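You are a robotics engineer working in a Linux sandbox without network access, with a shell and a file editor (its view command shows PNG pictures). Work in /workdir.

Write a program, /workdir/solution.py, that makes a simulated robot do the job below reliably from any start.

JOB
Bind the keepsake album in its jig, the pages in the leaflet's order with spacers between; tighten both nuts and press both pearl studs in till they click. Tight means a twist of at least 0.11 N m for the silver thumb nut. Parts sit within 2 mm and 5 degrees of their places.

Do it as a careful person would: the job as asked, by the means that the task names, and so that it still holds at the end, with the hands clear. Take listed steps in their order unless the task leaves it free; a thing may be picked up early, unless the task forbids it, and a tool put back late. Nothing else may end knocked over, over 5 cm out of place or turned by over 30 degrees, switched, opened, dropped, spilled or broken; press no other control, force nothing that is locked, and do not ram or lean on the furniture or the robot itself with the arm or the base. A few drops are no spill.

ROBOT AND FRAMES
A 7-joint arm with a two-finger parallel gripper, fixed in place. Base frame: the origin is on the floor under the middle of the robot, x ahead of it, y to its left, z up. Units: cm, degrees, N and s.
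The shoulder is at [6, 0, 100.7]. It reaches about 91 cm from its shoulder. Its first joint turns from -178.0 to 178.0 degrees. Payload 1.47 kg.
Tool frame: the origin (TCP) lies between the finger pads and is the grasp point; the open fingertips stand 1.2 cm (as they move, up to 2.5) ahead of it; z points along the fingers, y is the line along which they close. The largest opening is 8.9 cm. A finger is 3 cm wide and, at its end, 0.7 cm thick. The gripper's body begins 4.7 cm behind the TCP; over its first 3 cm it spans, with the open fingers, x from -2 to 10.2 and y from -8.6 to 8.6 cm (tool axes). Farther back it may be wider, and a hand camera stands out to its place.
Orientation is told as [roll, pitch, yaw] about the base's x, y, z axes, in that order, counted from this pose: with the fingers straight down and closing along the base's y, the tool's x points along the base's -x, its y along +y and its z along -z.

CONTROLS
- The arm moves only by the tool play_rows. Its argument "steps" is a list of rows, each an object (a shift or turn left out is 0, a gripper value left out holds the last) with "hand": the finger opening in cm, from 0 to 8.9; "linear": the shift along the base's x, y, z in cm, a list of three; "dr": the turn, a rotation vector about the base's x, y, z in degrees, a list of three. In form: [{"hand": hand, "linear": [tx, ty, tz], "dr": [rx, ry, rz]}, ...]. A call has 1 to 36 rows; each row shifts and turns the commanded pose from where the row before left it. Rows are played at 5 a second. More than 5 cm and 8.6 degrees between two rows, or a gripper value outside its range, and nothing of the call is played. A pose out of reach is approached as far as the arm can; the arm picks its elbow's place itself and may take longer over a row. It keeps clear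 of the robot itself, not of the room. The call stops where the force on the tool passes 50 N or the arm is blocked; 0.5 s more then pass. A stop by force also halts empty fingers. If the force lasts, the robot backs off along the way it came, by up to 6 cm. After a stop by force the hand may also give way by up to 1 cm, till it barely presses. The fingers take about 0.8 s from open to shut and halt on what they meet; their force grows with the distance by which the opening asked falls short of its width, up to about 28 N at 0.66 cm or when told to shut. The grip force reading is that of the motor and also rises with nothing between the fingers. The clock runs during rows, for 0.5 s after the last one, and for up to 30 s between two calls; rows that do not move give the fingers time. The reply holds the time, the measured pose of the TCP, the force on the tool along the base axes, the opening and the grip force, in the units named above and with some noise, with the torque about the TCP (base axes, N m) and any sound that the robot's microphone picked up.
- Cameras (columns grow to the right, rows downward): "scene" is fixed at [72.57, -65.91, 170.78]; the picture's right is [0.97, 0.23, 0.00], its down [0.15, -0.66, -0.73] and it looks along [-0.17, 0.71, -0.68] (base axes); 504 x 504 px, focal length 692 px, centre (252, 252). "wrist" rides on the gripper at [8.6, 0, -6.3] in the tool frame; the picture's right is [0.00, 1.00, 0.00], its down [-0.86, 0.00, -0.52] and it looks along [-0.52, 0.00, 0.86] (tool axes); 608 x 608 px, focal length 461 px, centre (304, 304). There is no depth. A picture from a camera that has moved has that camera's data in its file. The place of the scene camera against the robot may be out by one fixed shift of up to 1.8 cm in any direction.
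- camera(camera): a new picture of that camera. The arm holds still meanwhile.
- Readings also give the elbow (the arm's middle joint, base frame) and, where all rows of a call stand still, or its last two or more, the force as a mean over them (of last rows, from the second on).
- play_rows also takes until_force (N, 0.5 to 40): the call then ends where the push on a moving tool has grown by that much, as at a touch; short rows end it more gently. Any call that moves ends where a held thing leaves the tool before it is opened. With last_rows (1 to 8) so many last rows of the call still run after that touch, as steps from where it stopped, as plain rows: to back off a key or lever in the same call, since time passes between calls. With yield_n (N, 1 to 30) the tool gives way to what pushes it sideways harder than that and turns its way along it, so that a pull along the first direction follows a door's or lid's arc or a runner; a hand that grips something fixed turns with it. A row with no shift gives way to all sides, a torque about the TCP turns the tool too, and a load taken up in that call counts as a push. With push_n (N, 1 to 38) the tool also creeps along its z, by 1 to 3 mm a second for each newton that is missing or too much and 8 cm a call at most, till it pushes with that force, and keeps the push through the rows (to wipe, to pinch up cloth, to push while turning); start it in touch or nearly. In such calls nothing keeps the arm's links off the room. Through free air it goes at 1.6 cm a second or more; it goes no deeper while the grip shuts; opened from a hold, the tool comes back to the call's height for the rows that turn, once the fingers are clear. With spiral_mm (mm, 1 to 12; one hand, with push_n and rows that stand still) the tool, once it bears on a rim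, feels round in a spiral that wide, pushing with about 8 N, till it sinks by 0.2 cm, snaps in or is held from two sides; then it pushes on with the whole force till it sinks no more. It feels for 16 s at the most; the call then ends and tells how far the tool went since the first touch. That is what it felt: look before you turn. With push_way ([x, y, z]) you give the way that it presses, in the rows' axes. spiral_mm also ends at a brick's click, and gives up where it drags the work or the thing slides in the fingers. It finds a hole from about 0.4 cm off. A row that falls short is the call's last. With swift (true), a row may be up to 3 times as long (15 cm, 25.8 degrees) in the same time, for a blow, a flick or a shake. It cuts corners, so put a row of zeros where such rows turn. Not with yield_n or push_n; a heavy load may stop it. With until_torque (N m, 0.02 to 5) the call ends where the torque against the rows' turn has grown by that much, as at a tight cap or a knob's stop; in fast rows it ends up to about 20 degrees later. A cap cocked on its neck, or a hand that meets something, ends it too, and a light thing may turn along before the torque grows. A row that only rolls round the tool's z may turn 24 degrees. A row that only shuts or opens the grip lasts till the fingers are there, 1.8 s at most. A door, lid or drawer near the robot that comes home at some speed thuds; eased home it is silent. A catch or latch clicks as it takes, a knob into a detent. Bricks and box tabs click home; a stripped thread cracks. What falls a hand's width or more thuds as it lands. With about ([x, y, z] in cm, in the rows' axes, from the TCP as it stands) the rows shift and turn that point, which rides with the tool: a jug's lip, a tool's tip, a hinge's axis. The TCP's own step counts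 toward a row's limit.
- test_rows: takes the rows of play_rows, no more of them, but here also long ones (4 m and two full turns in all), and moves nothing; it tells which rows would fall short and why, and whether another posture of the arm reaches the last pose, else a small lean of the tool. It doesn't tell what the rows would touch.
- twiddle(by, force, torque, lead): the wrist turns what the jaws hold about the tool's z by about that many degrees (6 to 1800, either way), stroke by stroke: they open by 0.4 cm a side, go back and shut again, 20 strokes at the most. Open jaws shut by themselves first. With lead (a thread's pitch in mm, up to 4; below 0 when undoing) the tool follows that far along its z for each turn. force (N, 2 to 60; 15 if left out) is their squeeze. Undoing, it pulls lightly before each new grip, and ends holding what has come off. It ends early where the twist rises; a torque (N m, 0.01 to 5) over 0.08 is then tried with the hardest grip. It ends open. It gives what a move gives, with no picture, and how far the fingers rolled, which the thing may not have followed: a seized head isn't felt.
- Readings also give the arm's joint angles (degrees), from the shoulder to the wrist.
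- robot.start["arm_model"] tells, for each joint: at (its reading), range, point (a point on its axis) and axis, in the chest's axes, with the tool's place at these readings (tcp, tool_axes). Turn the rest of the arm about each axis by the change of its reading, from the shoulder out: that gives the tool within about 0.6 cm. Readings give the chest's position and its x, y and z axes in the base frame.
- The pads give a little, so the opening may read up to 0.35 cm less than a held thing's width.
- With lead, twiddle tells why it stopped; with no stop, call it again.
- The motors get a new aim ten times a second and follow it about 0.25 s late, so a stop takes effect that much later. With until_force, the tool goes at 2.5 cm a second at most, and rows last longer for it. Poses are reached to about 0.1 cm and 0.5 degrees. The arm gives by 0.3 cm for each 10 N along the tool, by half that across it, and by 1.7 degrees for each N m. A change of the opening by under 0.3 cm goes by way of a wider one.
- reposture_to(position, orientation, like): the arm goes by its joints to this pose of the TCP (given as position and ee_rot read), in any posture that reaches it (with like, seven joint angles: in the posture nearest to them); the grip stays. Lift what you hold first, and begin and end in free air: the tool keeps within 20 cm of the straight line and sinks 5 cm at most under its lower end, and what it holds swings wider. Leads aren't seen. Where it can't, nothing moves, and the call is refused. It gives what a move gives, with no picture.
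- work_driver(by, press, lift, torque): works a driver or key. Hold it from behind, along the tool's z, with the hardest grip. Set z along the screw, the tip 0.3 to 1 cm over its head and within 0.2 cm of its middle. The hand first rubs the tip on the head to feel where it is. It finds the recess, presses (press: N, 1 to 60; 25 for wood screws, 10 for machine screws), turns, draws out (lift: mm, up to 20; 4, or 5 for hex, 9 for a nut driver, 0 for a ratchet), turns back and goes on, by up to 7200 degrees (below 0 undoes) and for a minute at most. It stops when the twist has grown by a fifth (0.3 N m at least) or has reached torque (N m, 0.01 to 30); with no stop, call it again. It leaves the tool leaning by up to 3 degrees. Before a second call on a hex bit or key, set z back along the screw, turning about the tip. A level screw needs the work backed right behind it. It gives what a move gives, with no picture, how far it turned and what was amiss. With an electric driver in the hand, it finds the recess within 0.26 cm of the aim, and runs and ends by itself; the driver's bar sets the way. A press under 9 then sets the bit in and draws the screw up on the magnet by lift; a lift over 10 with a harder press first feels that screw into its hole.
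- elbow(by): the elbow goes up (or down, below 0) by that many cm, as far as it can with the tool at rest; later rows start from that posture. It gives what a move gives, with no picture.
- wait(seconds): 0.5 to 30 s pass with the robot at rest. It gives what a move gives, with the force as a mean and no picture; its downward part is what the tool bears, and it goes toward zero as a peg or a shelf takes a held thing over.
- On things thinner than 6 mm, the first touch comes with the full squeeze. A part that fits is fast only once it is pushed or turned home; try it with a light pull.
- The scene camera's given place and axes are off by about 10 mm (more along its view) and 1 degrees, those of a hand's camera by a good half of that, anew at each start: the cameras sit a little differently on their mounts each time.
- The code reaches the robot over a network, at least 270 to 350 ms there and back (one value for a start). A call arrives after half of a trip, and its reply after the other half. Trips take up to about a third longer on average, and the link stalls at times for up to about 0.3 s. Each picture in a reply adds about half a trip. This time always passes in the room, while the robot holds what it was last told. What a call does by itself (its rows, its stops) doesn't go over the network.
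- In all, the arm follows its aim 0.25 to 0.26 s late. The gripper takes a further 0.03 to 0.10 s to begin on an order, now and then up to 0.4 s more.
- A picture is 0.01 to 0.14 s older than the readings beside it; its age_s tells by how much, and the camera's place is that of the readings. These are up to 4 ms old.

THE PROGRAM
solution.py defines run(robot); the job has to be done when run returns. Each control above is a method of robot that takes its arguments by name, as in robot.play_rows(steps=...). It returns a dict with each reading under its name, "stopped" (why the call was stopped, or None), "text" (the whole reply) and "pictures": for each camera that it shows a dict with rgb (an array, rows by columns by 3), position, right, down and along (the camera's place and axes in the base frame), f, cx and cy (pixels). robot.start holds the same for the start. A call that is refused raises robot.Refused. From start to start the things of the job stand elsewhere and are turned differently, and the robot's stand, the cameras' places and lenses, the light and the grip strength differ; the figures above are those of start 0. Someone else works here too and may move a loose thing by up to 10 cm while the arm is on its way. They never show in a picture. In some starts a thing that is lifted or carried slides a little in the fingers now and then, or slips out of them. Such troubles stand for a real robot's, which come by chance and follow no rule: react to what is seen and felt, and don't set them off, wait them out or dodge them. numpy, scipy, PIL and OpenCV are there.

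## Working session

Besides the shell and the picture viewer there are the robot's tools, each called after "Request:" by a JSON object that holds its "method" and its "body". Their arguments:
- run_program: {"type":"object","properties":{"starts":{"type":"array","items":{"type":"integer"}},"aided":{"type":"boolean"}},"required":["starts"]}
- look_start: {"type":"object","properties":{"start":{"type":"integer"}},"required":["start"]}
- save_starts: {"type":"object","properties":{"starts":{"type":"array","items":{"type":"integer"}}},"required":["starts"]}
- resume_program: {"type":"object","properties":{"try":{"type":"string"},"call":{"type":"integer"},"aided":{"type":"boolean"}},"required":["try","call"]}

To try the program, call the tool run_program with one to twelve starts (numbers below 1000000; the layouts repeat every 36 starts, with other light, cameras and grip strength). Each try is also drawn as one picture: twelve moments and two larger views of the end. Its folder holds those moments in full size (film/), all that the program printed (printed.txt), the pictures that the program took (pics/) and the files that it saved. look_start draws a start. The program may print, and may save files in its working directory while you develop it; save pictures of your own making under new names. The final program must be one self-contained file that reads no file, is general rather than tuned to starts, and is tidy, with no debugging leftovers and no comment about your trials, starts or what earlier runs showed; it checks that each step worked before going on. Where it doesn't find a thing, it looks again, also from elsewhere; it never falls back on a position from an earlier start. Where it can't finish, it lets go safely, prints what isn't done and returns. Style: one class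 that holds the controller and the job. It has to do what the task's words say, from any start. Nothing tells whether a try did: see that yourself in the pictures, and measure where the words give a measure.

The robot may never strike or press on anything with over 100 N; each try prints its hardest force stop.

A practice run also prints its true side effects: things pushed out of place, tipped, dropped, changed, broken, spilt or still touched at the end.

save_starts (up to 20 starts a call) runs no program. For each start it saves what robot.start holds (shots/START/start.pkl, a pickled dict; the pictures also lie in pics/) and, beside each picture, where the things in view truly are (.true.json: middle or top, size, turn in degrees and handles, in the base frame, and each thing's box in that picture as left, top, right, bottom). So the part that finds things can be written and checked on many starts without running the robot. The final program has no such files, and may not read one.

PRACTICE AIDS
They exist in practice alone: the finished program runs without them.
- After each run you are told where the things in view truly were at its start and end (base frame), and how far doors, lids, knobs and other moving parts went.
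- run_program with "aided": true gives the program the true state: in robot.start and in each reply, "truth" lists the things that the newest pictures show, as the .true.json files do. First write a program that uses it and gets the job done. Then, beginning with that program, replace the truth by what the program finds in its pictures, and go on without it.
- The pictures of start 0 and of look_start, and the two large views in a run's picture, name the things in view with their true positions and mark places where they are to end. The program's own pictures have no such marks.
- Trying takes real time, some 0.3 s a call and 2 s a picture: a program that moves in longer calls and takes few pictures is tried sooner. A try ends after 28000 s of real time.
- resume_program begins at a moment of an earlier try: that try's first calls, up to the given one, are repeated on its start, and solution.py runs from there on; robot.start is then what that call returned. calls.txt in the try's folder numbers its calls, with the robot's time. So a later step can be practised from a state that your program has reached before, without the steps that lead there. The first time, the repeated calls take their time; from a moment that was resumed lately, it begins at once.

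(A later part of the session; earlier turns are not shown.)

View /workdir/v/a.png

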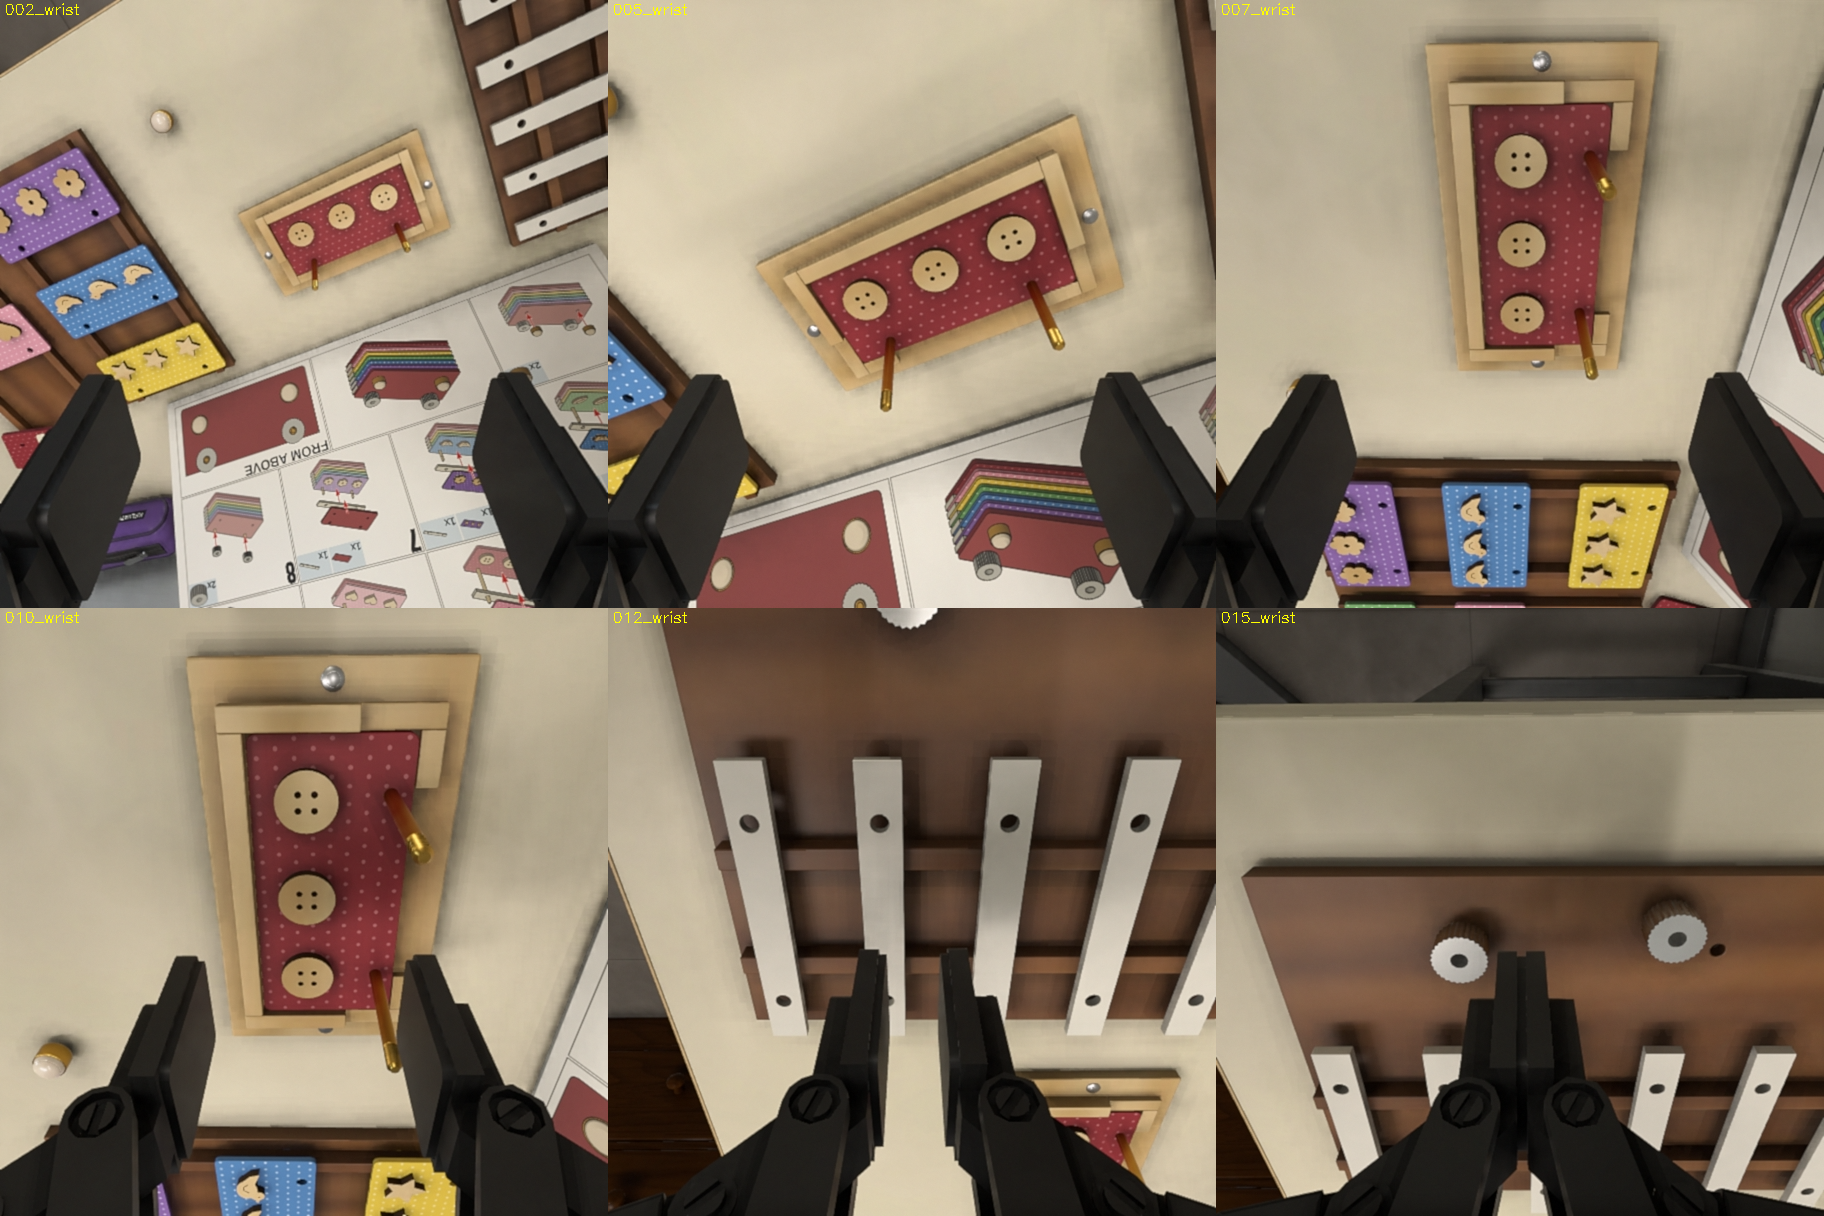

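View /workdir/v/b.png

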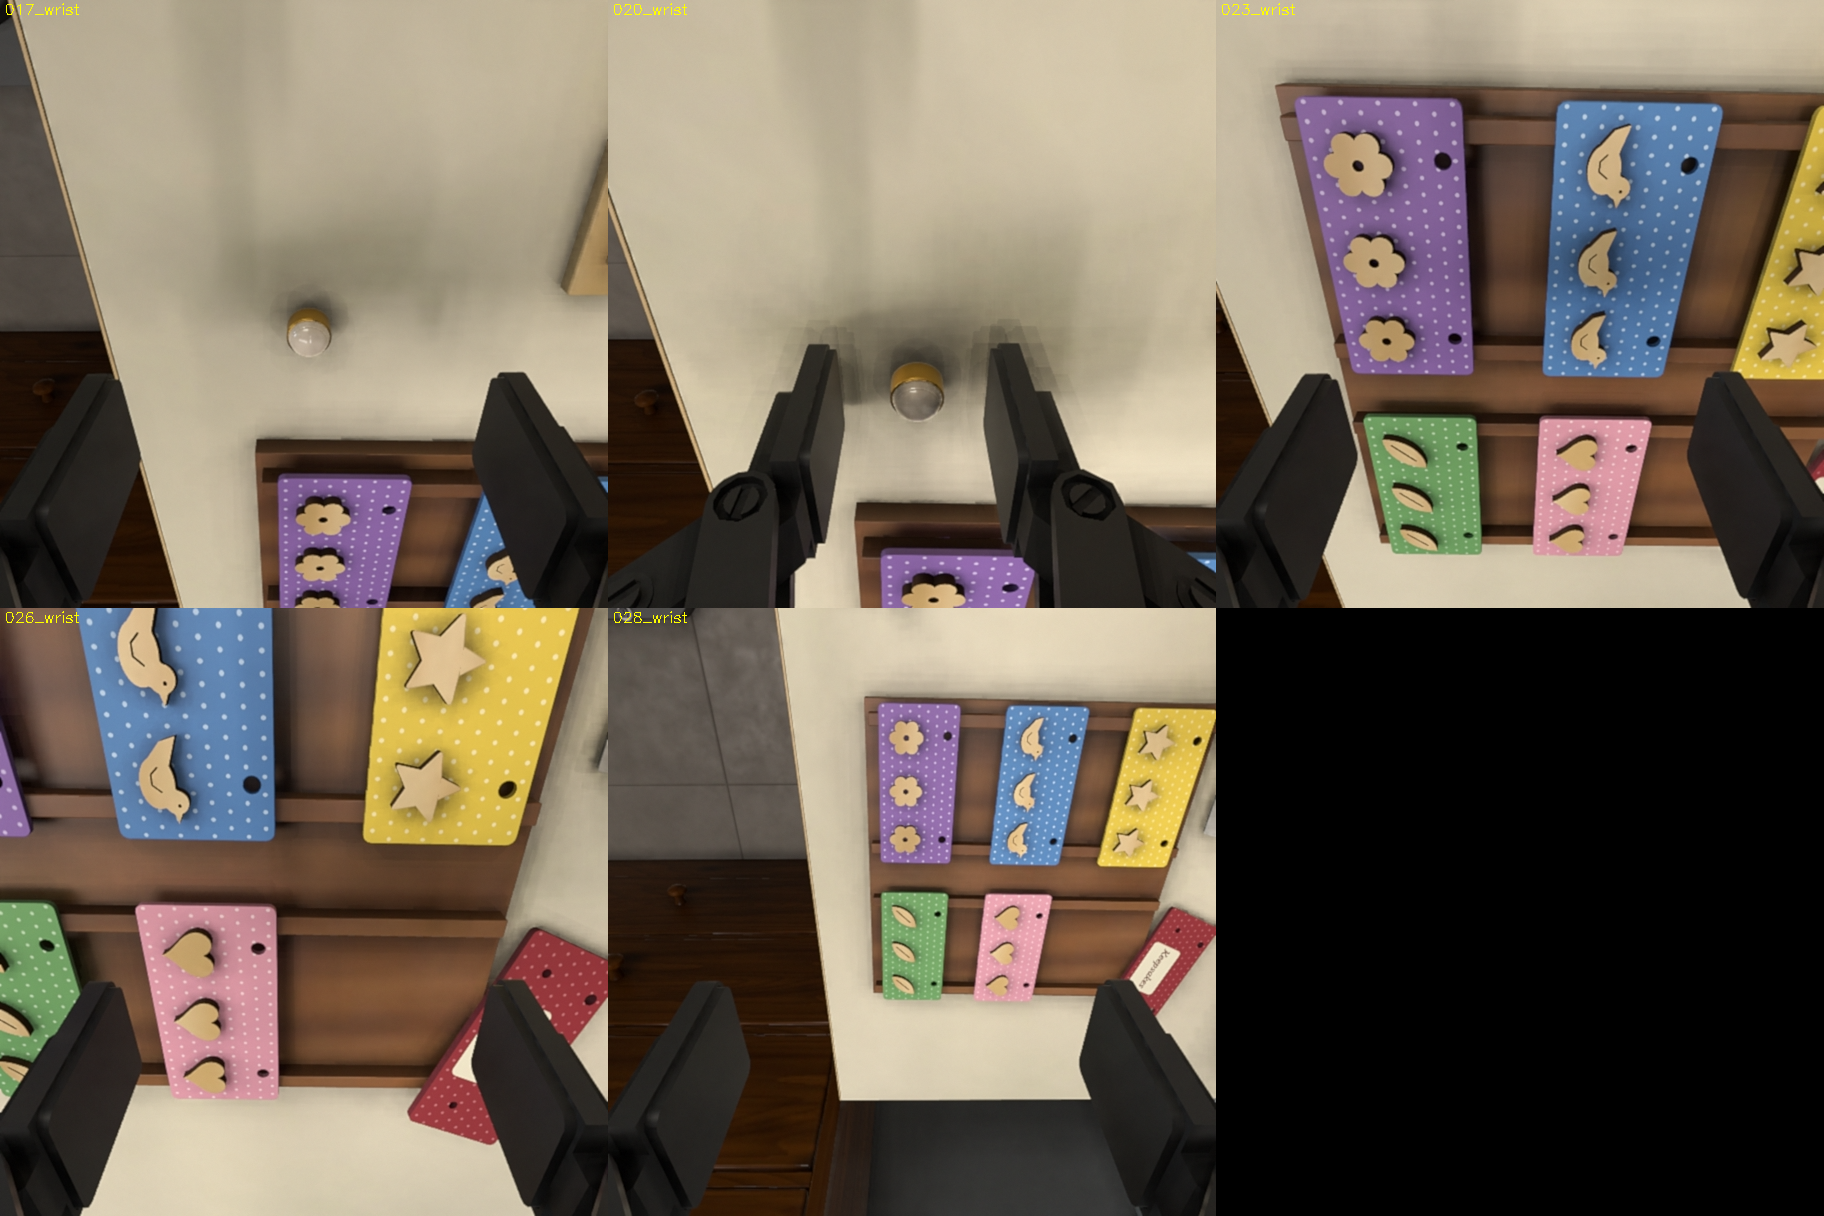

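```bash
cd /workdir; cat > truth.py <<'E'
import json, numpy as np, pickle
def things(s):
    th={}
    for c in ('scene','wrist'):
        for t in json.load(open(f'/workdir/shots/{s}/pics/000_{c}.true.json'))['things']:
            th.setdefault((t['name'],tuple(t['centre'])),t)
    return list(th.values())
E
python3 - <<'E'
from truth import *
S=np.array([6,0,100.7])
def excess(tcp,z):
    f=tcp-24.7*z; d=S-f; h=d@z; rho=np.linalg.norm(d-h*z); return np.hypot(rho-7.6,h)-64.8
for s in range(36):
    out=[]
    for t in things(s):
        if 'rest' in t['name'] or 'leaflet' in t['name']: continue
        c=np.array(t['centre']); r=(c-S)[:2]; rad=np.linalg.norm(r); r/=rad
        if excess(c+[0,0,2.2],np.array([0,0,-1.]))>-0.5:
            need=[th for th in range(0,70) if excess(c-2.2*(z:=np.array([*(r*np.sin(np.radians(th))),-np.cos(np.radians(th))])),z)<-0.5]
            az=np.degrees(np.arctan2(r[1],r[0]))
            out.append(f"{t['name'][:5]} r{rad:.0f} lean{need[0] if need else 99} rel{(t['yaw']-az+90)%180-90:.0f} t{t['tilt']}")
    print(s,out)
E
grep -h "chest pos" -r shots/*/start.pkl -a -o | head -1; python3 -c "
import pickle
print({tuple(pickle.load(open(f'shots/{s}/start.pkl','rb'))['chest position']) for s in range(36)})"
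```

```text
0 ['pink  r72 lean1 rel-53 t0', 'yello r72 lean2 rel-66 t0', 'front r85 lean32 rel-83 t11']
1 ['front r81 lean22 rel71 t32']
2 ['front r84 lean30 rel-70 t10']
3 ['front r81 lean22 rel-66 t0']
4 ['front r80 lean20 rel57 t24']
5 ['front r73 lean4 rel-72 t0']
6 ['front r84 lean31 rel-31 t19', 'silve r81 lean22 rel61 t0']
7 ['front r77 lean11 rel-49 t9']
8 ['front r77 lean13 rel13 t10']
9 ['front r76 lean9 rel-56 t20']
10 ['pink  r75 lean7 rel-43 t0', 'yello r72 lean1 rel-55 t0', 'front r86 lean37 rel41 t12']
11 ['front r81 lean22 rel-15 t9']
12 ['front r76 lean10 rel5 t12']
13 ['front r81 lean21 rel51 t4']
14 ['front r75 lean6 rel66 t10']
15 ['front r80 lean20 rel7 t15']
16 ['front r78 lean15 rel-58 t6', 'silve r77 lean11 rel41 t0']
17 ['pink  r73 lean3 rel-40 t8', 'front r80 lean20 rel11 t5']
18 ['front r80 lean20 rel-82 t15']
19 ['front r84 lean30 rel-42 t11']
20 ['pink  r73 lean2 rel-48 t0', 'front r80 lean20 rel40 t0']
21 ['front r77 lean11 rel-60 t0']
22 ['front r73 lean3 rel-51 t15']
23 ['pink  r72 lean1 rel-57 t0', 'yello r73 lean3 rel-70 t0', 'front r84 lean29 rel-13 t9']
24 ['front r82 lean24 rel40 t10']
25 ['front r81 lean22 rel76 t26']
26 ['front r80 lean20 rel-56 t0']
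27 ['front r75 lean7 rel38 t13']
28 ['front r83 lean28 rel-73 t0']
29 []
30 ['front r85 lean35 rel-83 t18']
31 ['pink  r78 lean14 rel-42 t0', 'yello r75 lean7 rel-54 t0', 'green r73 lean2 rel-37 t0']
32 []
33 ['front r74 lean6 rel25 t7']
34 ['front r74 lean5 rel-52 t0']
35 ['front r81 lean21 rel-84 t6', 'pearl r75 lean8 rel-8 t0']
chest pos
{(0.01, 0.01, 100.72), (0.0, 0.01, 100.69), (-0.01, 0.0, 100.7), (0.01, 0.01, 100.71), (-0.01, 0.01, 100.71), (-0.02, -0.01, 100.7), (-0.02, -0.01, 100.69), (0.01, 0.0, 100.7), (0.01, -0.0, 100.69), (0.0, -0.01, 100.7), (-0.0, -0.01, 100.69), (-0.01, -0.01, 100.71), (0.01, 0.01, 100.69), (-0.02, 0.0, 100.7), (-0.01, 0.0, 100.68), (0.03, -0.01, 100.71), (0.0, 0.0, 100.7), (0.0, -0.0, 100.69), (-0.01, 0.0, 100.71), (0.01, -0.01, 100.7), (0.01, -0.0, 100.72), (0.01, -0.0, 100.71), (0.0, -0.02, 100.69), (-0.0, -0.01, 100.71), (-0.01, -0.02, 100.71), (0.01, 0.02, 100.7), (-0.02, 0.01, 100.7), (-0.01, 0.01, 100.67)}
```

```bash
cd /workdir; python3 - <<'E'
import cv2, numpy as np, pickle
from scipy.spatial.transform import Rotation as Ro
ims=[]
for s in range(16):
    im=cv2.imread(f'shots/{s}/pics/000_wrist.png')
    a=np.hstack([im[340:480,60:170],im[340:480,450:560]]); a=(255*(a/255.)**0.6).astype(np.uint8)
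    a=cv2.resize(a,None,fx=2,fy=2); cv2.line(a,(0,70),(440,70),(0,255,0),1); cv2.line(a,(100,0),(100,280),(0,255,0),1); cv2.line(a,(330,0),(330,280),(0,255,0),1); ims.append(a)
cv2.imwrite('v/a.png',np.vstack([np.hstack(ims[j:j+4]) for j in range(0,16,4)]))
o=[]
for s in range(38):
    d=pickle.load(open(f'shots/{s}/start.pkl','rb')); w=d['pictures']['wrist']
    R=np.array(d['arm_model']['tool_axes']).T
    o.append([*R.T@(w['position']-d['position']),*R.T@w['right'],*R.T@w['along'],w['f']])
np.set_printoptions(precision=4,suppress=True,linewidth=200); print(np.mean(o,0),np.std(o,0),sep='\n')
E
```

```text
[  8.6292  -0.0318  -6.3522   0.0003   1.      -0.0001  -0.5172   0.0003   0.8559 460.7   ]
[0.0726 0.063  0.0266 0.0008 0.     0.0009 0.0009 0.001  0.0005 0.    ]
```

View /workdir/v/a.png

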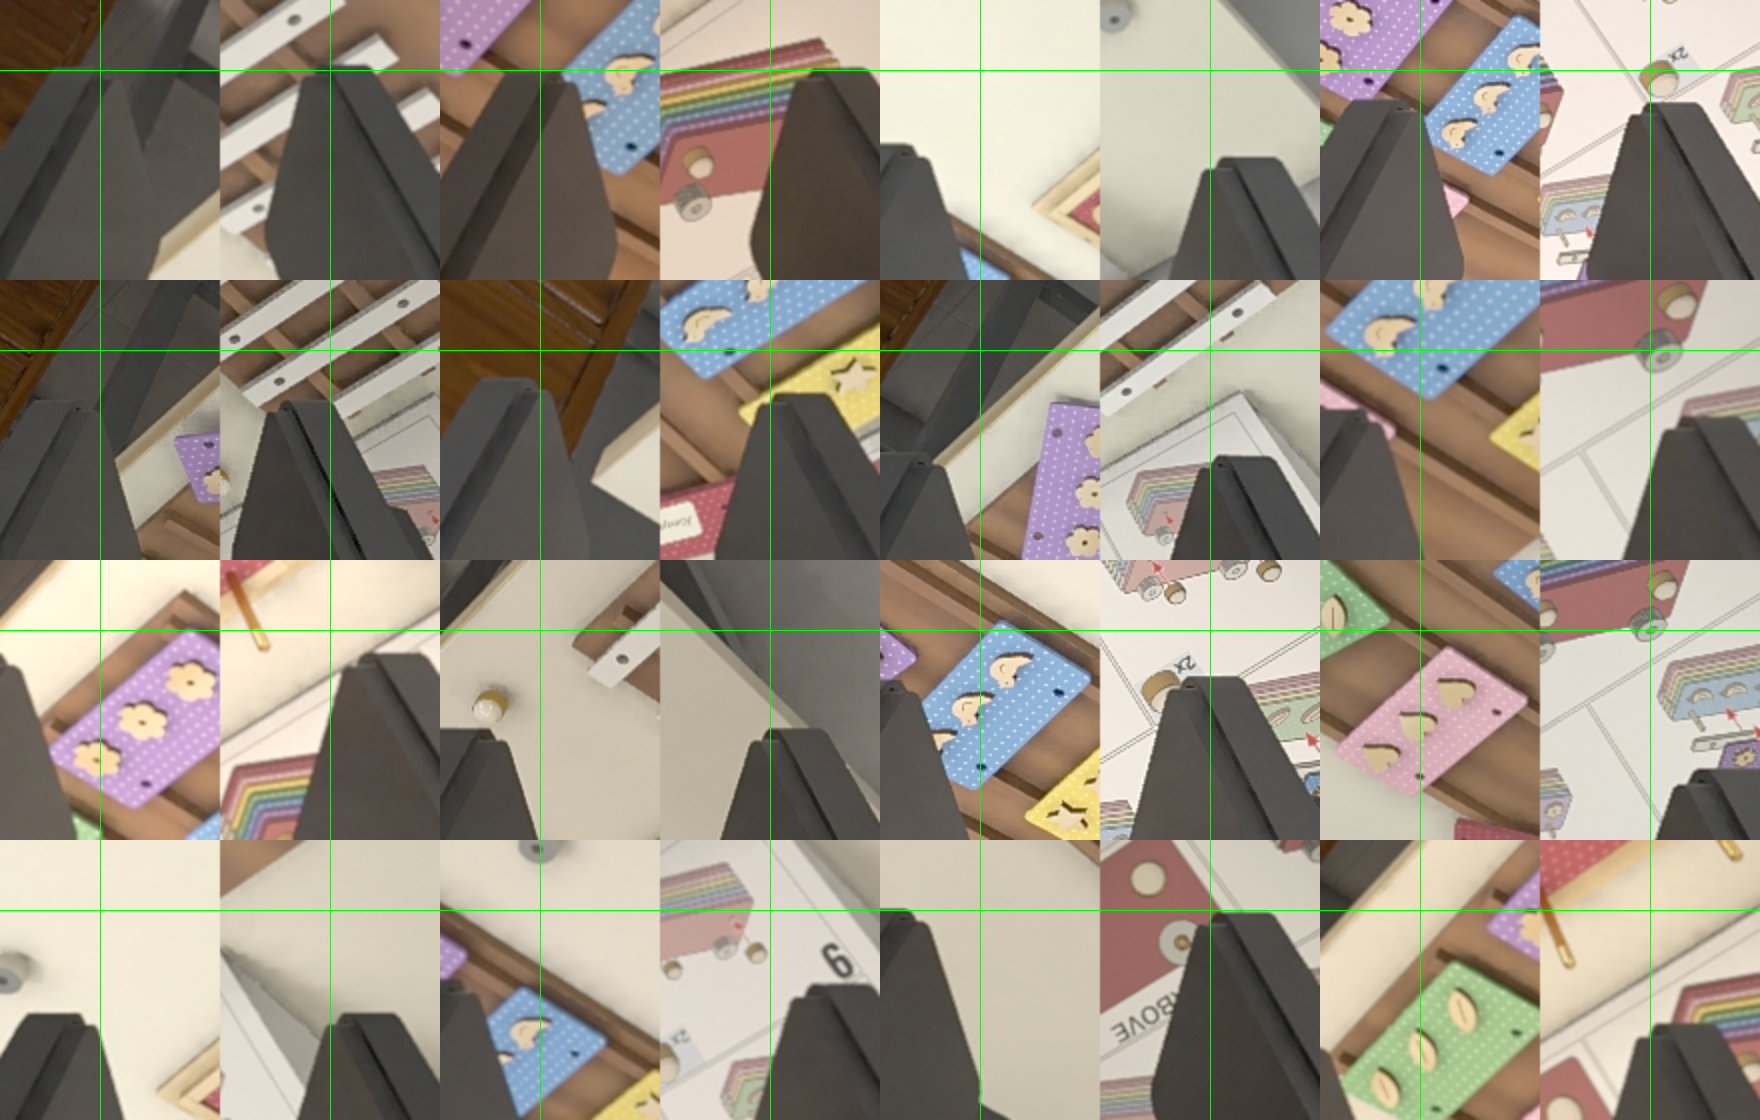

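```bash
cd /workdir; cat > base.py <<'E'
import numpy as np, cv2, pickle
from scipy.spatial.transform import Rotation as Ro
np.set_printoptions(precision=2,suppress=True,linewidth=200)
DOWN=np.diag([-1.,1,-1])
def pose(R=np.eye(3),p=(0,0,0)):
    T=np.eye(4); T[:3,:3]=R; T[:3,3]=p; return T
def turn(axis,deg): return Ro.from_rotvec(np.asarray(axis,float)*deg,degrees=True).as_matrix()
X,Y,Z=np.eye(3)
CAM=pose(np.array([[0,1,0],[-.8559,0,-.5172],[-.5172,0,.8559]]).T,[8.64,0,-6.35])
def toolR(yaw,lean=0,roll=0): return turn(Z,yaw)@DOWN@turn(Y,lean)@turn(X,roll)
class B:
    def __init__(s,robot):
        s.r=robot; s.take(robot.start); s.log=[]; s.arm=robot.start.get('arm_model')
    def take(s,rep):
        s.last=rep; s.T=pose(Ro.from_euler('xyz',rep['ee_rot'],degrees=True).as_matrix()@DOWN,rep['position']); return rep
    def rows(s,T,step=4,ang=8):
        d=T[:3,3]-s.T[:3,3]; rv=Ro.from_matrix(T[:3,:3]@s.T[:3,:3].T).as_rotvec(degrees=True)
        n=int(max(1,np.ceil(np.linalg.norm(d)/step),np.ceil(np.linalg.norm(rv)/ang)))
        return [dict(linear=list(d/n),dr=list(rv/n)) for _ in range(n)]
    def go(s,T,hand=None,step=4,still=0,**kw):
        rows=s.rows(T,step)+[{} for _ in range(still)]
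        if hand is not None: rows[0]['hand']=hand
        s.take(s.r.play_rows(steps=rows,**kw)); s.show(T)
    def show(s,T):
        l=s.last
        print('go',T[:3,3],'err',s.T[:3,3]-T[:3,3],Ro.from_matrix(s.T[:3,:3]@T[:3,:3].T).as_rotvec(degrees=True),l['stopped'],'F',l['ft_force'],'o',l['opening'],l['grasp_force'],'q',np.round(l['joint angles']),l['t'])
    def pic(s,tag=''):
        r=s.r.camera(camera='wrist'); p=dict(r['pictures']['wrist']); p.update(tag=tag,T=s.T.copy(),opening=s.last['opening'],truth=r.get('truth')); s.log.append(p); return p
    def lookpose(s,target,dist,R,px=(0,-50)):
        ray=R@CAM[:3,:3]@np.array([px[0],px[1],461.]); ray/=np.linalg.norm(ray)
        return pose(R,np.asarray(target)-dist*ray-R@CAM[:3,3])
    def save(s): pickle.dump(s.log,open('log.pkl','wb'))
E
cat > solution.py <<'E'
import sys; sys.path.insert(0,'/workdir')
from base import *
def run(robot):
    c=B(robot)
    u=np.array([1,-1,0])/2**.5; v=np.array([1,1,0])/2**.5
    c.take(robot.reposture_to(position=[40,22,106],orientation=[0,0,-45],like=[33,-5,0,105,0,75,-100])); c.show(c.T); print(c.last['text'])
    p=c.pic('first')
    c.go(c.lookpose([52,30,74],45,toolR(-45,-15)),still=2); p=c.pic('over')
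    o=np.array([t['centre'] for t in p['truth'] if t['name']=='back cover'][0]); o[2]=75.4
    for yaw,lean,roll,d,px in [(-45,0,0,20,(0,-50)),(-45,-30,0,20,(100,-150)),(-45,15,15,21,(-100,-130)),(-100,0,0,20,(-130,-120)),(-135,-20,0,20,(0,0)),(-170,0,0,20,(130,-120)),(-225,0,0,20,(0,-50)),(-225,-20,20,22,(0,-150))]:
        T=c.lookpose(o,d,toolR(yaw,lean,roll),px)
        c.go(T,still=2); c.pic('cal')
    T=pose(toolR(-140),o+[0,0,12]); c.go(T)
    T=pose(toolR(-45),o+[0,0,12]); c.go(T)
    for k in range(3): c.take(robot.wait(seconds=0.5)); c.show(T); print(c.pic('still')['position'])
    for k in range(3): c.go(T)
    for d in ([.05,0,0],[.05,0,0],[-.05,0,0],[-.05,0,0],[0,.1,0],[0,-.1,0],[0,0,-1],[0,0,-1],[0,0,2],[0,0,0]):
        a=c.T.copy(); c.take(robot.play_rows(steps=[dict(linear=d)])); print(d); c.show(a)
    for a,b,yaw,lean in [(-22,0,-45,-20),(-25,12,-45,-10),(28,0,-45,-10),(0,3,-135,-10)]:
        c.go(c.lookpose(o+a*u+b*v,45,toolR(yaw,lean)),still=1); c.pic('over')
    c.go(c.lookpose(o+17*v+12*Z,42,toolR(-135,-65)),still=1); c.pic('leaf')
    c.save()
E
```

```text
(no output)
```

Request:
{"method": "run_program", "body": {"starts": [5], "aided": true}}

```text
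start 5: the program crashed; ended at 9 s after 4 calls; force stops 0; side effects: none; picture: runs/005_start5/film.png
truly, at the start (base frame, cm): spacer strip middle [30.8, 26.9, 75.8], turned -45.0 degrees; pink page middle [71.6, 0.2, 75.9], turned -45.0 degrees; spacer strip middle [33.6, 29.8, 75.8], turned -45.0 degrees; yellow page middle [67.8, 15.6, 75.9], turned -45.0 degrees; spacer strip middle [36.4, 32.6, 75.8], turned -45.0 degrees; green page middle [65.8, -5.6, 75.9], turned -45.0 degrees; spacer strip middle [39.2, 35.4, 75.8], turned -45.0 degrees; blue page middle [62.0, 9.8, 75.9], turned -45.0 degrees; spacer strip middle [42.1, 38.3, 75.8], turned -45.0 degrees; purple page middle [56.2, 4.0, 75.9], turned -45.0 degrees; spacer strip middle [44.9, 41.1, 75.8], turned -45.0 degrees; front cover middle [79.1, 7.4, 75.8], turned -66.0 degrees; silver thumb nut middle [46.0, 58.3, 74.5], turned -34.0 degrees; pearl stud middle [51.0, 14.2, 74.8], turned 143.0 degrees; silver thumb nut middle [41.1, 16.1, 74.5], turned -96.0 degrees; page rest middle [66.8, 5.0, 74.8], turned -45.0 degrees
truly, at the end (base frame, cm): spacer strip middle [30.8, 26.9, 75.8], turned -45.0 degrees; pink page middle [71.6, 0.2, 75.9], turned -45.0 degrees; spacer strip middle [33.6, 29.8, 75.8], turned -45.0 degrees; yellow page middle [67.8, 15.6, 75.9], turned -45.0 degrees; spacer strip middle [36.4, 32.6, 75.8], turned -45.0 degrees; green page middle [65.8, -5.6, 75.9], turned -45.0 degrees; spacer strip middle [39.2, 35.4, 75.8], turned -45.0 degrees; blue page middle [62.0, 9.8, 75.9], turned -45.0 degrees; spacer strip middle [42.1, 38.3, 75.8], turned -45.0 degrees; purple page middle [56.2, 4.0, 75.9], turned -45.0 degrees; spacer strip middle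 [44.9, 41.1, 75.8], turned -45.0 degrees; front cover middle [79.1, 7.4, 75.8], turned -66.0 degrees; silver thumb nut middle [46.0, 58.3, 74.5], turned -34.0 degrees; pearl stud middle [51.0, 14.2, 74.8], turned 143.0 degrees; silver thumb nut middle [41.1, 16.1, 74.5], turned -96.0 degrees; pearl stud middle [24.1, 39.1, 74.8], turned -161.0 degrees
go [ 40.03  22.05 105.99] err [0. 0. 0.] [0. 0. 0.] None F [-0.1, 0.3, -0.9] o 8.88 0.1 q [  35.  -14.   -2.  117.   -0.   78. -102.] 5.5
t: 5.5
position: [40.03, 22.05, 105.99]
ee_rot: [0.0, 0.0, -45.0]
ft_force: [-0.1, 0.3, -0.9]
wrist_torque: [-0.01, -0.01, 0.01]
opening: 8.88
grasp_force: 0.1
joint angles: [35.3, -14.4, -2.1, 116.7, -0.5, 77.7, -101.6]
elbow: [4.36, -1.35, 130.22]
chest position: [0.01, -0.0, 100.71]
chest axes: [[1.0, 0.0, 0.0], [0.0, 1.0, 0.0], [0.0, 0.0, 1.0]]
go [ 38.63  43.37 104.6 ] err [ 0.01 -0.31 -0.03] [-0.07 -0.07 -0.1 ] None F [-0.4, 0.2, -0.1] o 8.88 0.0 q [ 48.  15.  14.  86. -18.  84. -71.] 8.5
Traceback (most recent call last):
  File "solution.py", line 9, in run
    o=np.array([t['centre'] for t in p['truth'] if t['name']=='back cover'][0]); o[2]=75.4
               ~~~~~~~~~~~~~~~~~~~~~~~~~~~~~~~~~~~~~~~~~~~~~~~~~~~~~~~~~~~~^^^
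IndexError: list index out of range
```

```bash
cd /workdir; cat >> base.py <<'E'
import json
def load(f):
    p={k:np.array(v) if isinstance(v,list) else v for k,v in json.load(open(f[:-4]+'.json')).items()}
    p['rgb']=cv2.imread(f)[:,:,::-1].copy(); return p
def given(p):
    R=np.array([p['right'],p['down'],p['along']]).T; U,_,V=np.linalg.svd(R); return pose(U@V,p['position'])
def proj(C,f,P,c=304):
    q=(np.asarray(P)-C[:3,3])@C[:3,:3]; return f*q[...,:2]/q[...,2:]+c-0.5
def ortho(rgb,C,f,F,xr,yr,s,c=304):
    K=np.array([[f,0,c-.5],[0,f,c-.5],[0,0,1]]); M=np.linalg.inv(C)@F
    H=K@M[:3,[0,1,3]]@np.array([[1/s,0,xr[0]],[0,-1/s,yr[1]],[0,0,1]])
    return cv2.warpPerspective(rgb,H,(int((xr[1]-xr[0])*s),int((yr[1]-yr[0])*s)),flags=cv2.INTER_CUBIC|cv2.WARP_INVERSE_MAP)
def grid(im,xr,yr,s):
    im=im.copy()
    for x in range(int(np.ceil(xr[0])),int(xr[1])+1):
        for y in range(int(np.ceil(yr[0])),int(yr[1])+1): cv2.drawMarker(im,(round((x-xr[0])*s),round((yr[1]-y)*s)),(0,255,0) if x or y else (0,0,255),0,7)
    return im
def sv(n,im): cv2.imwrite(f'/workdir/v/{n}.png',im[:,:,::-1] if im.ndim==3 else im)
E
python3 - <<'E'
from base import *
d='runs/004_start0/pics/'
L=[]
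for f,F,xr,yr in [('010',pose(turn(Z,-45),[55.9,35.8,75.4]),(-8,8),(-5,4)),('012',pose(turn(Z,-45),[36.6,41.2,76]),(-8,8),(-4.5,4.5)),('023',pose(turn(Z,-46),[68.2,19,75.8]),(-8,8),(-3.5,3.5))]:
    p=load(d+f+'_wrist.png'); L.append(grid(ortho(p['rgb'],given(p),p['f'],F,xr,yr,60),xr,yr,60))
p=load(d+'010_wrist.png'); a=cv2.resize(p['rgb'][160:480,340:460],None,fx=4.5,fy=4.68,interpolation=cv2.INTER_CUBIC)
A=np.vstack(L); a=cv2.resize(a,(540,A.shape[0])); sv('a',np.hstack([A,a]))
E
```

```text
(no output)
```

View /workdir/v/a.png

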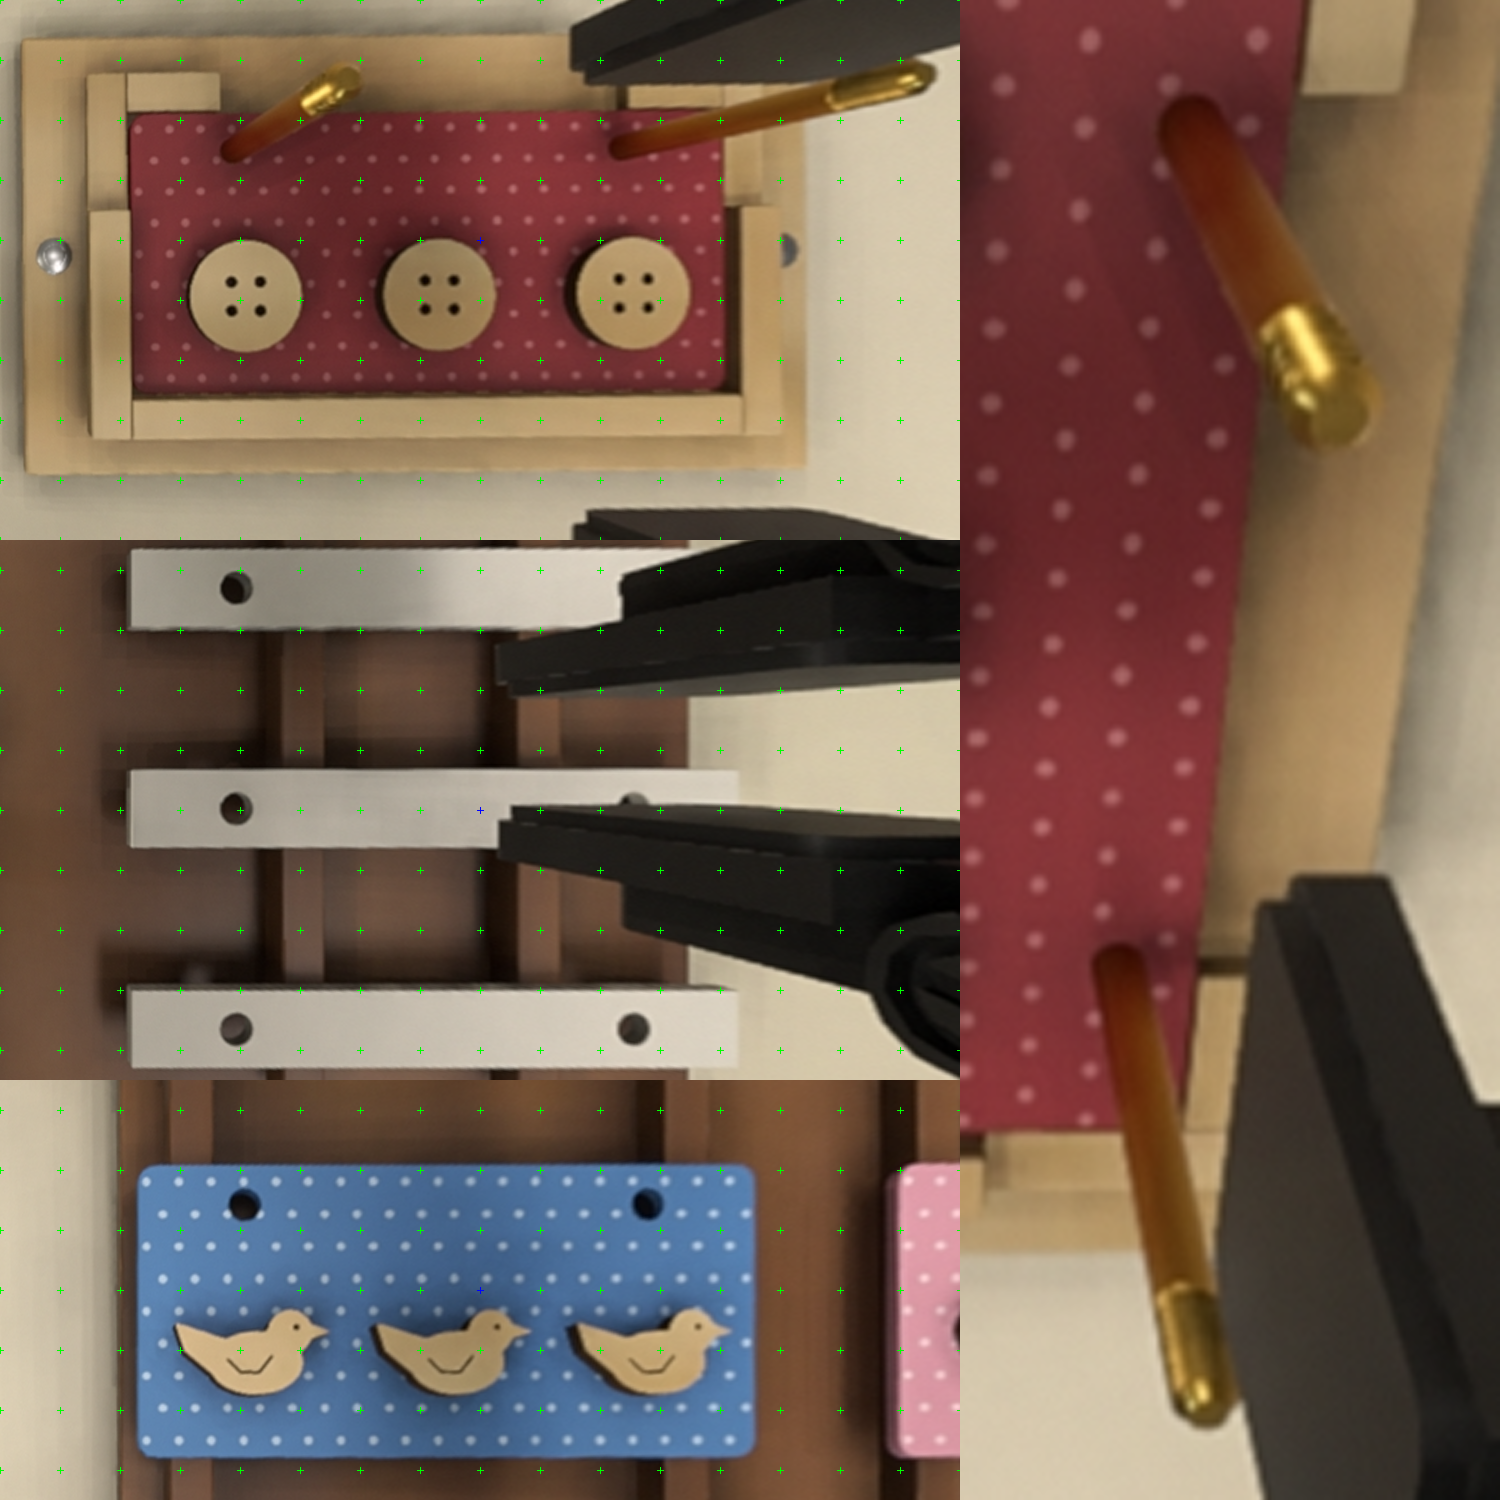

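```bash
cd /workdir; cat > col.py <<'E'
from base import *
from truth import things
import sys
out={}
for s in range(38):
    d=pickle.load(open(f'shots/{s}/start.pkl','rb'))
    for cam in ('wrist',):
        p=d['pictures'][cam]; C=given(p); row=[]
        im=p['rgb'].astype(float)+2
        a=np.log(im[...,0]/im[...,1]); b=np.log(im[...,2]/im[...,1])
        T=json.load(open(f'shots/{s}/pics/000_{cam}.true.json'))['things']
        for t in T:
            if 'box' in t and ('page' in t['name'] or 'front' in t['name']) and 'rest' not in t['name']:
                F=pose(turn(Z,t['yaw']),t['centre'])
                P=np.array([(F@[x,y,0,1])[:3] for x in np.linspace(-4,4,17) for y in np.linspace(-1.5,1.5,7)])
                q=proj(C,p['f'],P,p['cx']).round().astype(int)
                if (q<0).any() or (q>=2*p['cx']).any(): continue
                px=im[q[:,1],q[:,0]]; m=np.median(px,0)
                if m.max()<60: continue
                row.append(f"{t['name'][:2]} {np.log(m[0]/m[1]):.2f},{np.log(m[2]/m[1]):.2f},{m.max():.0f}")
        m=(im.min(2)>120)&(b<0)&(abs(a)<.25)
        if m.sum()>3000:
            H,xe,ye=np.histogram2d(a[m],b[m],bins=[np.arange(-.3,.3,.02),np.arange(-.5,.1,.02)])
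            i,j=np.unravel_index(H.argmax(),H.shape); k=m&(abs(a-xe[i]-.01)<.02)&(abs(b-ye[j]-.01)<.02)
            print(s,'tab',f"{xe[i]+.01:.2f},{ye[j]+.01:.2f}",np.median(im[k],0)-2,row)
E
python3 col.py
```

```text
0 tab 0.07,-0.15 [204. 191. 164.] ['pu 0.28,0.33,149']
1 tab 0.15,-0.23 [196. 170. 135.] ['ye 0.23,-0.92,217', 'bl -0.28,0.18,146', 'pu 0.38,0.30,141', 'fr 0.16,-0.22,193']
2 tab 0.03,-0.13 [209. 204. 180.] ['ye 0.12,-0.79,241']
3 tab 0.09,-0.13 [223. 205. 179.] ['ye 0.16,-0.83,248', 'gr -0.29,-0.45,164', 'bl -0.33,0.26,190', 'pu 0.31,0.37,166', 'fr 0.63,-0.10,164']
4 tab 0.05,-0.15 [159. 150. 128.] ['pi 0.32,0.03,165', 'ye 0.15,-0.91,176', 'gr -0.37,-0.51,123', 'bl -0.37,0.29,141', 'pu 0.30,0.40,119', 'fr 0.07,-0.15,155']
5 tab 0.05,-0.15 [205. 194. 168.] ['pi 0.33,0.03,216', 'ye 0.15,-0.85,206', 'gr -0.34,-0.46,164', 'bl -0.37,0.25,170', 'pu 0.29,0.35,150', 'fr 0.38,-0.09,182']
6 tab 0.03,-0.13 [185. 180. 158.] ['pi 0.30,0.06,198', 'ye 0.12,-0.85,211', 'bl -0.41,0.27,171', 'pu 0.25,0.40,159', 'fr 0.75,0.06,133']
7 tab 0.07,-0.15 [195. 181. 156.] ['ye 0.15,-0.85,212', 'bl -0.35,0.24,167']
8 tab 0.11,-0.17 [243. 217. 181.] ['pi 0.30,0.01,256', 'ye 0.12,-0.88,256', 'bl -0.27,0.24,210', 'pu 0.33,0.35,193']
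9 tab 0.09,-0.17 [162. 149. 125.] ['ye 0.17,-0.90,181']
10 tab 0.07,-0.15 [224. 208. 179.] ['ye 0.16,-0.90,242', 'bl -0.37,0.26,186', 'fr 0.77,0.04,160']
11 tab 0.05,-0.15 [188. 180. 155.] ['pi 0.32,0.04,193', 'ye 0.14,-0.90,203', 'gr -0.36,-0.48,147', 'bl -0.40,0.30,167', 'pu 0.28,0.35,133', 'fr 0.88,0.04,118']
12 tab 0.05,-0.15 [197. 186. 160.] ['ye 0.14,-0.83,231']
13 tab 0.07,-0.15 [196. 183. 158.] ['ye 0.16,-0.86,211', 'bl -0.29,0.17,133', 'fr 0.88,0.00,132']
14 tab 0.07,-0.17 [175. 164. 138.] ['pi 0.31,-0.01,190', 'ye 0.15,-0.91,197', 'gr -0.33,-0.49,140', 'bl -0.35,0.27,154', 'pu 0.29,0.41,141', 'fr 0.17,-0.14,156']
15 tab 0.11,-0.23 [219. 196. 157.] ['pi 0.36,-0.03,239', 'ye 0.18,-0.93,243', 'gr -0.27,-0.54,171', 'bl -0.31,0.17,169', 'pu 0.34,0.31,159', 'fr 0.91,-0.03,164']
16 tab 0.05,-0.15 [194. 184. 157.] ['pi 0.32,0.03,221', 'ye 0.14,-0.86,228', 'bl -0.36,0.25,179', 'pu 0.29,0.39,160', 'fr 0.16,-0.17,179']
17 tab 0.07,-0.15 [209. 195. 167.] ['ye 0.15,-0.81,222', 'gr -0.26,-0.44,138', 'bl -0.31,0.23,174', 'pu 0.31,0.26,145', 'fr 0.93,0.07,150']
18 tab 0.05,-0.13 [191. 181. 159.] ['pi 0.32,0.05,205', 'ye 0.14,-0.82,206', 'gr -0.33,-0.45,155', 'bl -0.33,0.27,168', 'pu 0.27,0.36,151', 'fr 0.96,0.09,133']
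19 tab 0.05,-0.15 [187. 177. 152.] ['pi 0.33,0.01,198', 'ye 0.14,-0.89,204', 'gr -0.36,-0.48,150', 'bl -0.39,0.26,164', 'pu 0.30,0.39,146', 'fr 0.82,-0.02,129']
20 tab -0.01,-0.09 [205. 209. 191.] ['pi 0.25,0.09,221', 'ye 0.07,-0.78,225', 'gr -0.41,-0.39,171', 'bl -0.43,0.32,203', 'pu 0.21,0.46,187', 'fr 0.80,0.10,153']
21 tab 0.05,-0.21 [190. 180. 145.] ['pi 0.31,-0.06,203', 'gr -0.33,-0.53,153', 'bl -0.34,0.18,153', 'pu 0.28,0.26,131', 'fr 0.72,-0.10,150']
22 tab -0.01,-0.11 [193. 194. 174.] ['pi 0.24,0.06,221', 'ye 0.08,-0.81,221', 'gr -0.40,-0.42,182', 'bl -0.43,0.28,193', 'pu 0.21,0.40,174', 'fr 0.69,0.09,147']
23 tab -0.01,-0.11 [198. 200. 180.] ['bl -0.42,0.30,203']
24 tab 0.15,-0.21 [203. 176. 142.] ['pi 0.39,-0.15,217', 'ye 0.22,-0.90,225', 'bl -0.25,0.17,154']
25 tab 0.05,-0.13 [209. 198. 172.] ['pi 0.32,0.05,222', 'ye 0.12,-0.89,225', 'gr -0.33,-0.45,166', 'bl -0.37,0.27,184', 'pu 0.28,0.38,162', 'fr 0.49,-0.09,114']
26 tab 0.07,-0.17 [214. 200. 168.] ['ye 0.14,-0.87,245', 'bl -0.34,0.22,187', 'fr 0.92,0.02,163']
27 tab 0.03,-0.13 [180. 176. 156.] []
28 tab 0.01,-0.11 [195. 194. 174.] ['pi 0.24,-0.07,189', 'ye 0.09,-0.75,205', 'bl -0.39,0.29,181', 'pu 0.21,0.37,163', 'fr 0.55,-0.01,138']
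29 tab 0.03,-0.15 [183. 178. 154.] ['ye 0.12,-0.88,189']
30 tab 0.03,-0.09 [190. 185. 169.] ['pi 0.28,0.08,194', 'ye 0.11,-0.77,203', 'bl -0.38,0.31,176', 'pu 0.25,0.42,155', 'fr 0.07,-0.08,177']
31 tab 0.11,-0.21 [193. 173. 139.] ['pi 0.36,-0.02,186', 'ye 0.19,-0.88,202', 'bl -0.28,0.22,143', 'pu 0.34,0.32,133', 'fr 0.88,-0.07,147']
32 tab 0.07,-0.13 [188. 176. 155.] ['ye 0.15,-0.89,204', 'bl -0.38,0.29,164']
33 tab 0.07,-0.17 [185. 171. 146.] ['pi 0.33,-0.02,197', 'gr -0.31,-0.48,148', 'bl -0.34,0.22,149', 'pu 0.31,0.35,135', 'fr 0.92,0.02,133']
34 tab 0.09,-0.17 [209. 192. 160.] ['pi 0.36,0.01,213', 'gr -0.27,-0.49,156', 'bl -0.30,0.21,155', 'pu 0.31,0.32,146', 'fr 0.90,0.02,155']
35 tab 0.05,-0.15 [194. 185. 158.] ['pi 0.30,0.02,202', 'ye 0.13,-0.84,211', 'gr -0.35,-0.48,156', 'bl -0.35,0.24,167', 'pu 0.28,0.38,155', 'fr 0.87,0.02,139']
36 tab 0.03,-0.11 [231. 222. 199.] ['pi 0.31,0.09,233', 'ye 0.11,-0.79,242', 'gr -0.34,-0.41,179', 'bl -0.37,0.28,204', 'pu 0.26,0.41,184', 'fr 0.77,0.05,167']
37 tab 0.07,-0.11 [227. 210. 189.] ['pi 0.34,0.06,238', 'ye 0.16,-0.82,246', 'gr -0.32,-0.43,174', 'bl -0.37,0.30,203', 'pu 0.31,0.43,180', 'fr 0.09,-0.10,216']
```

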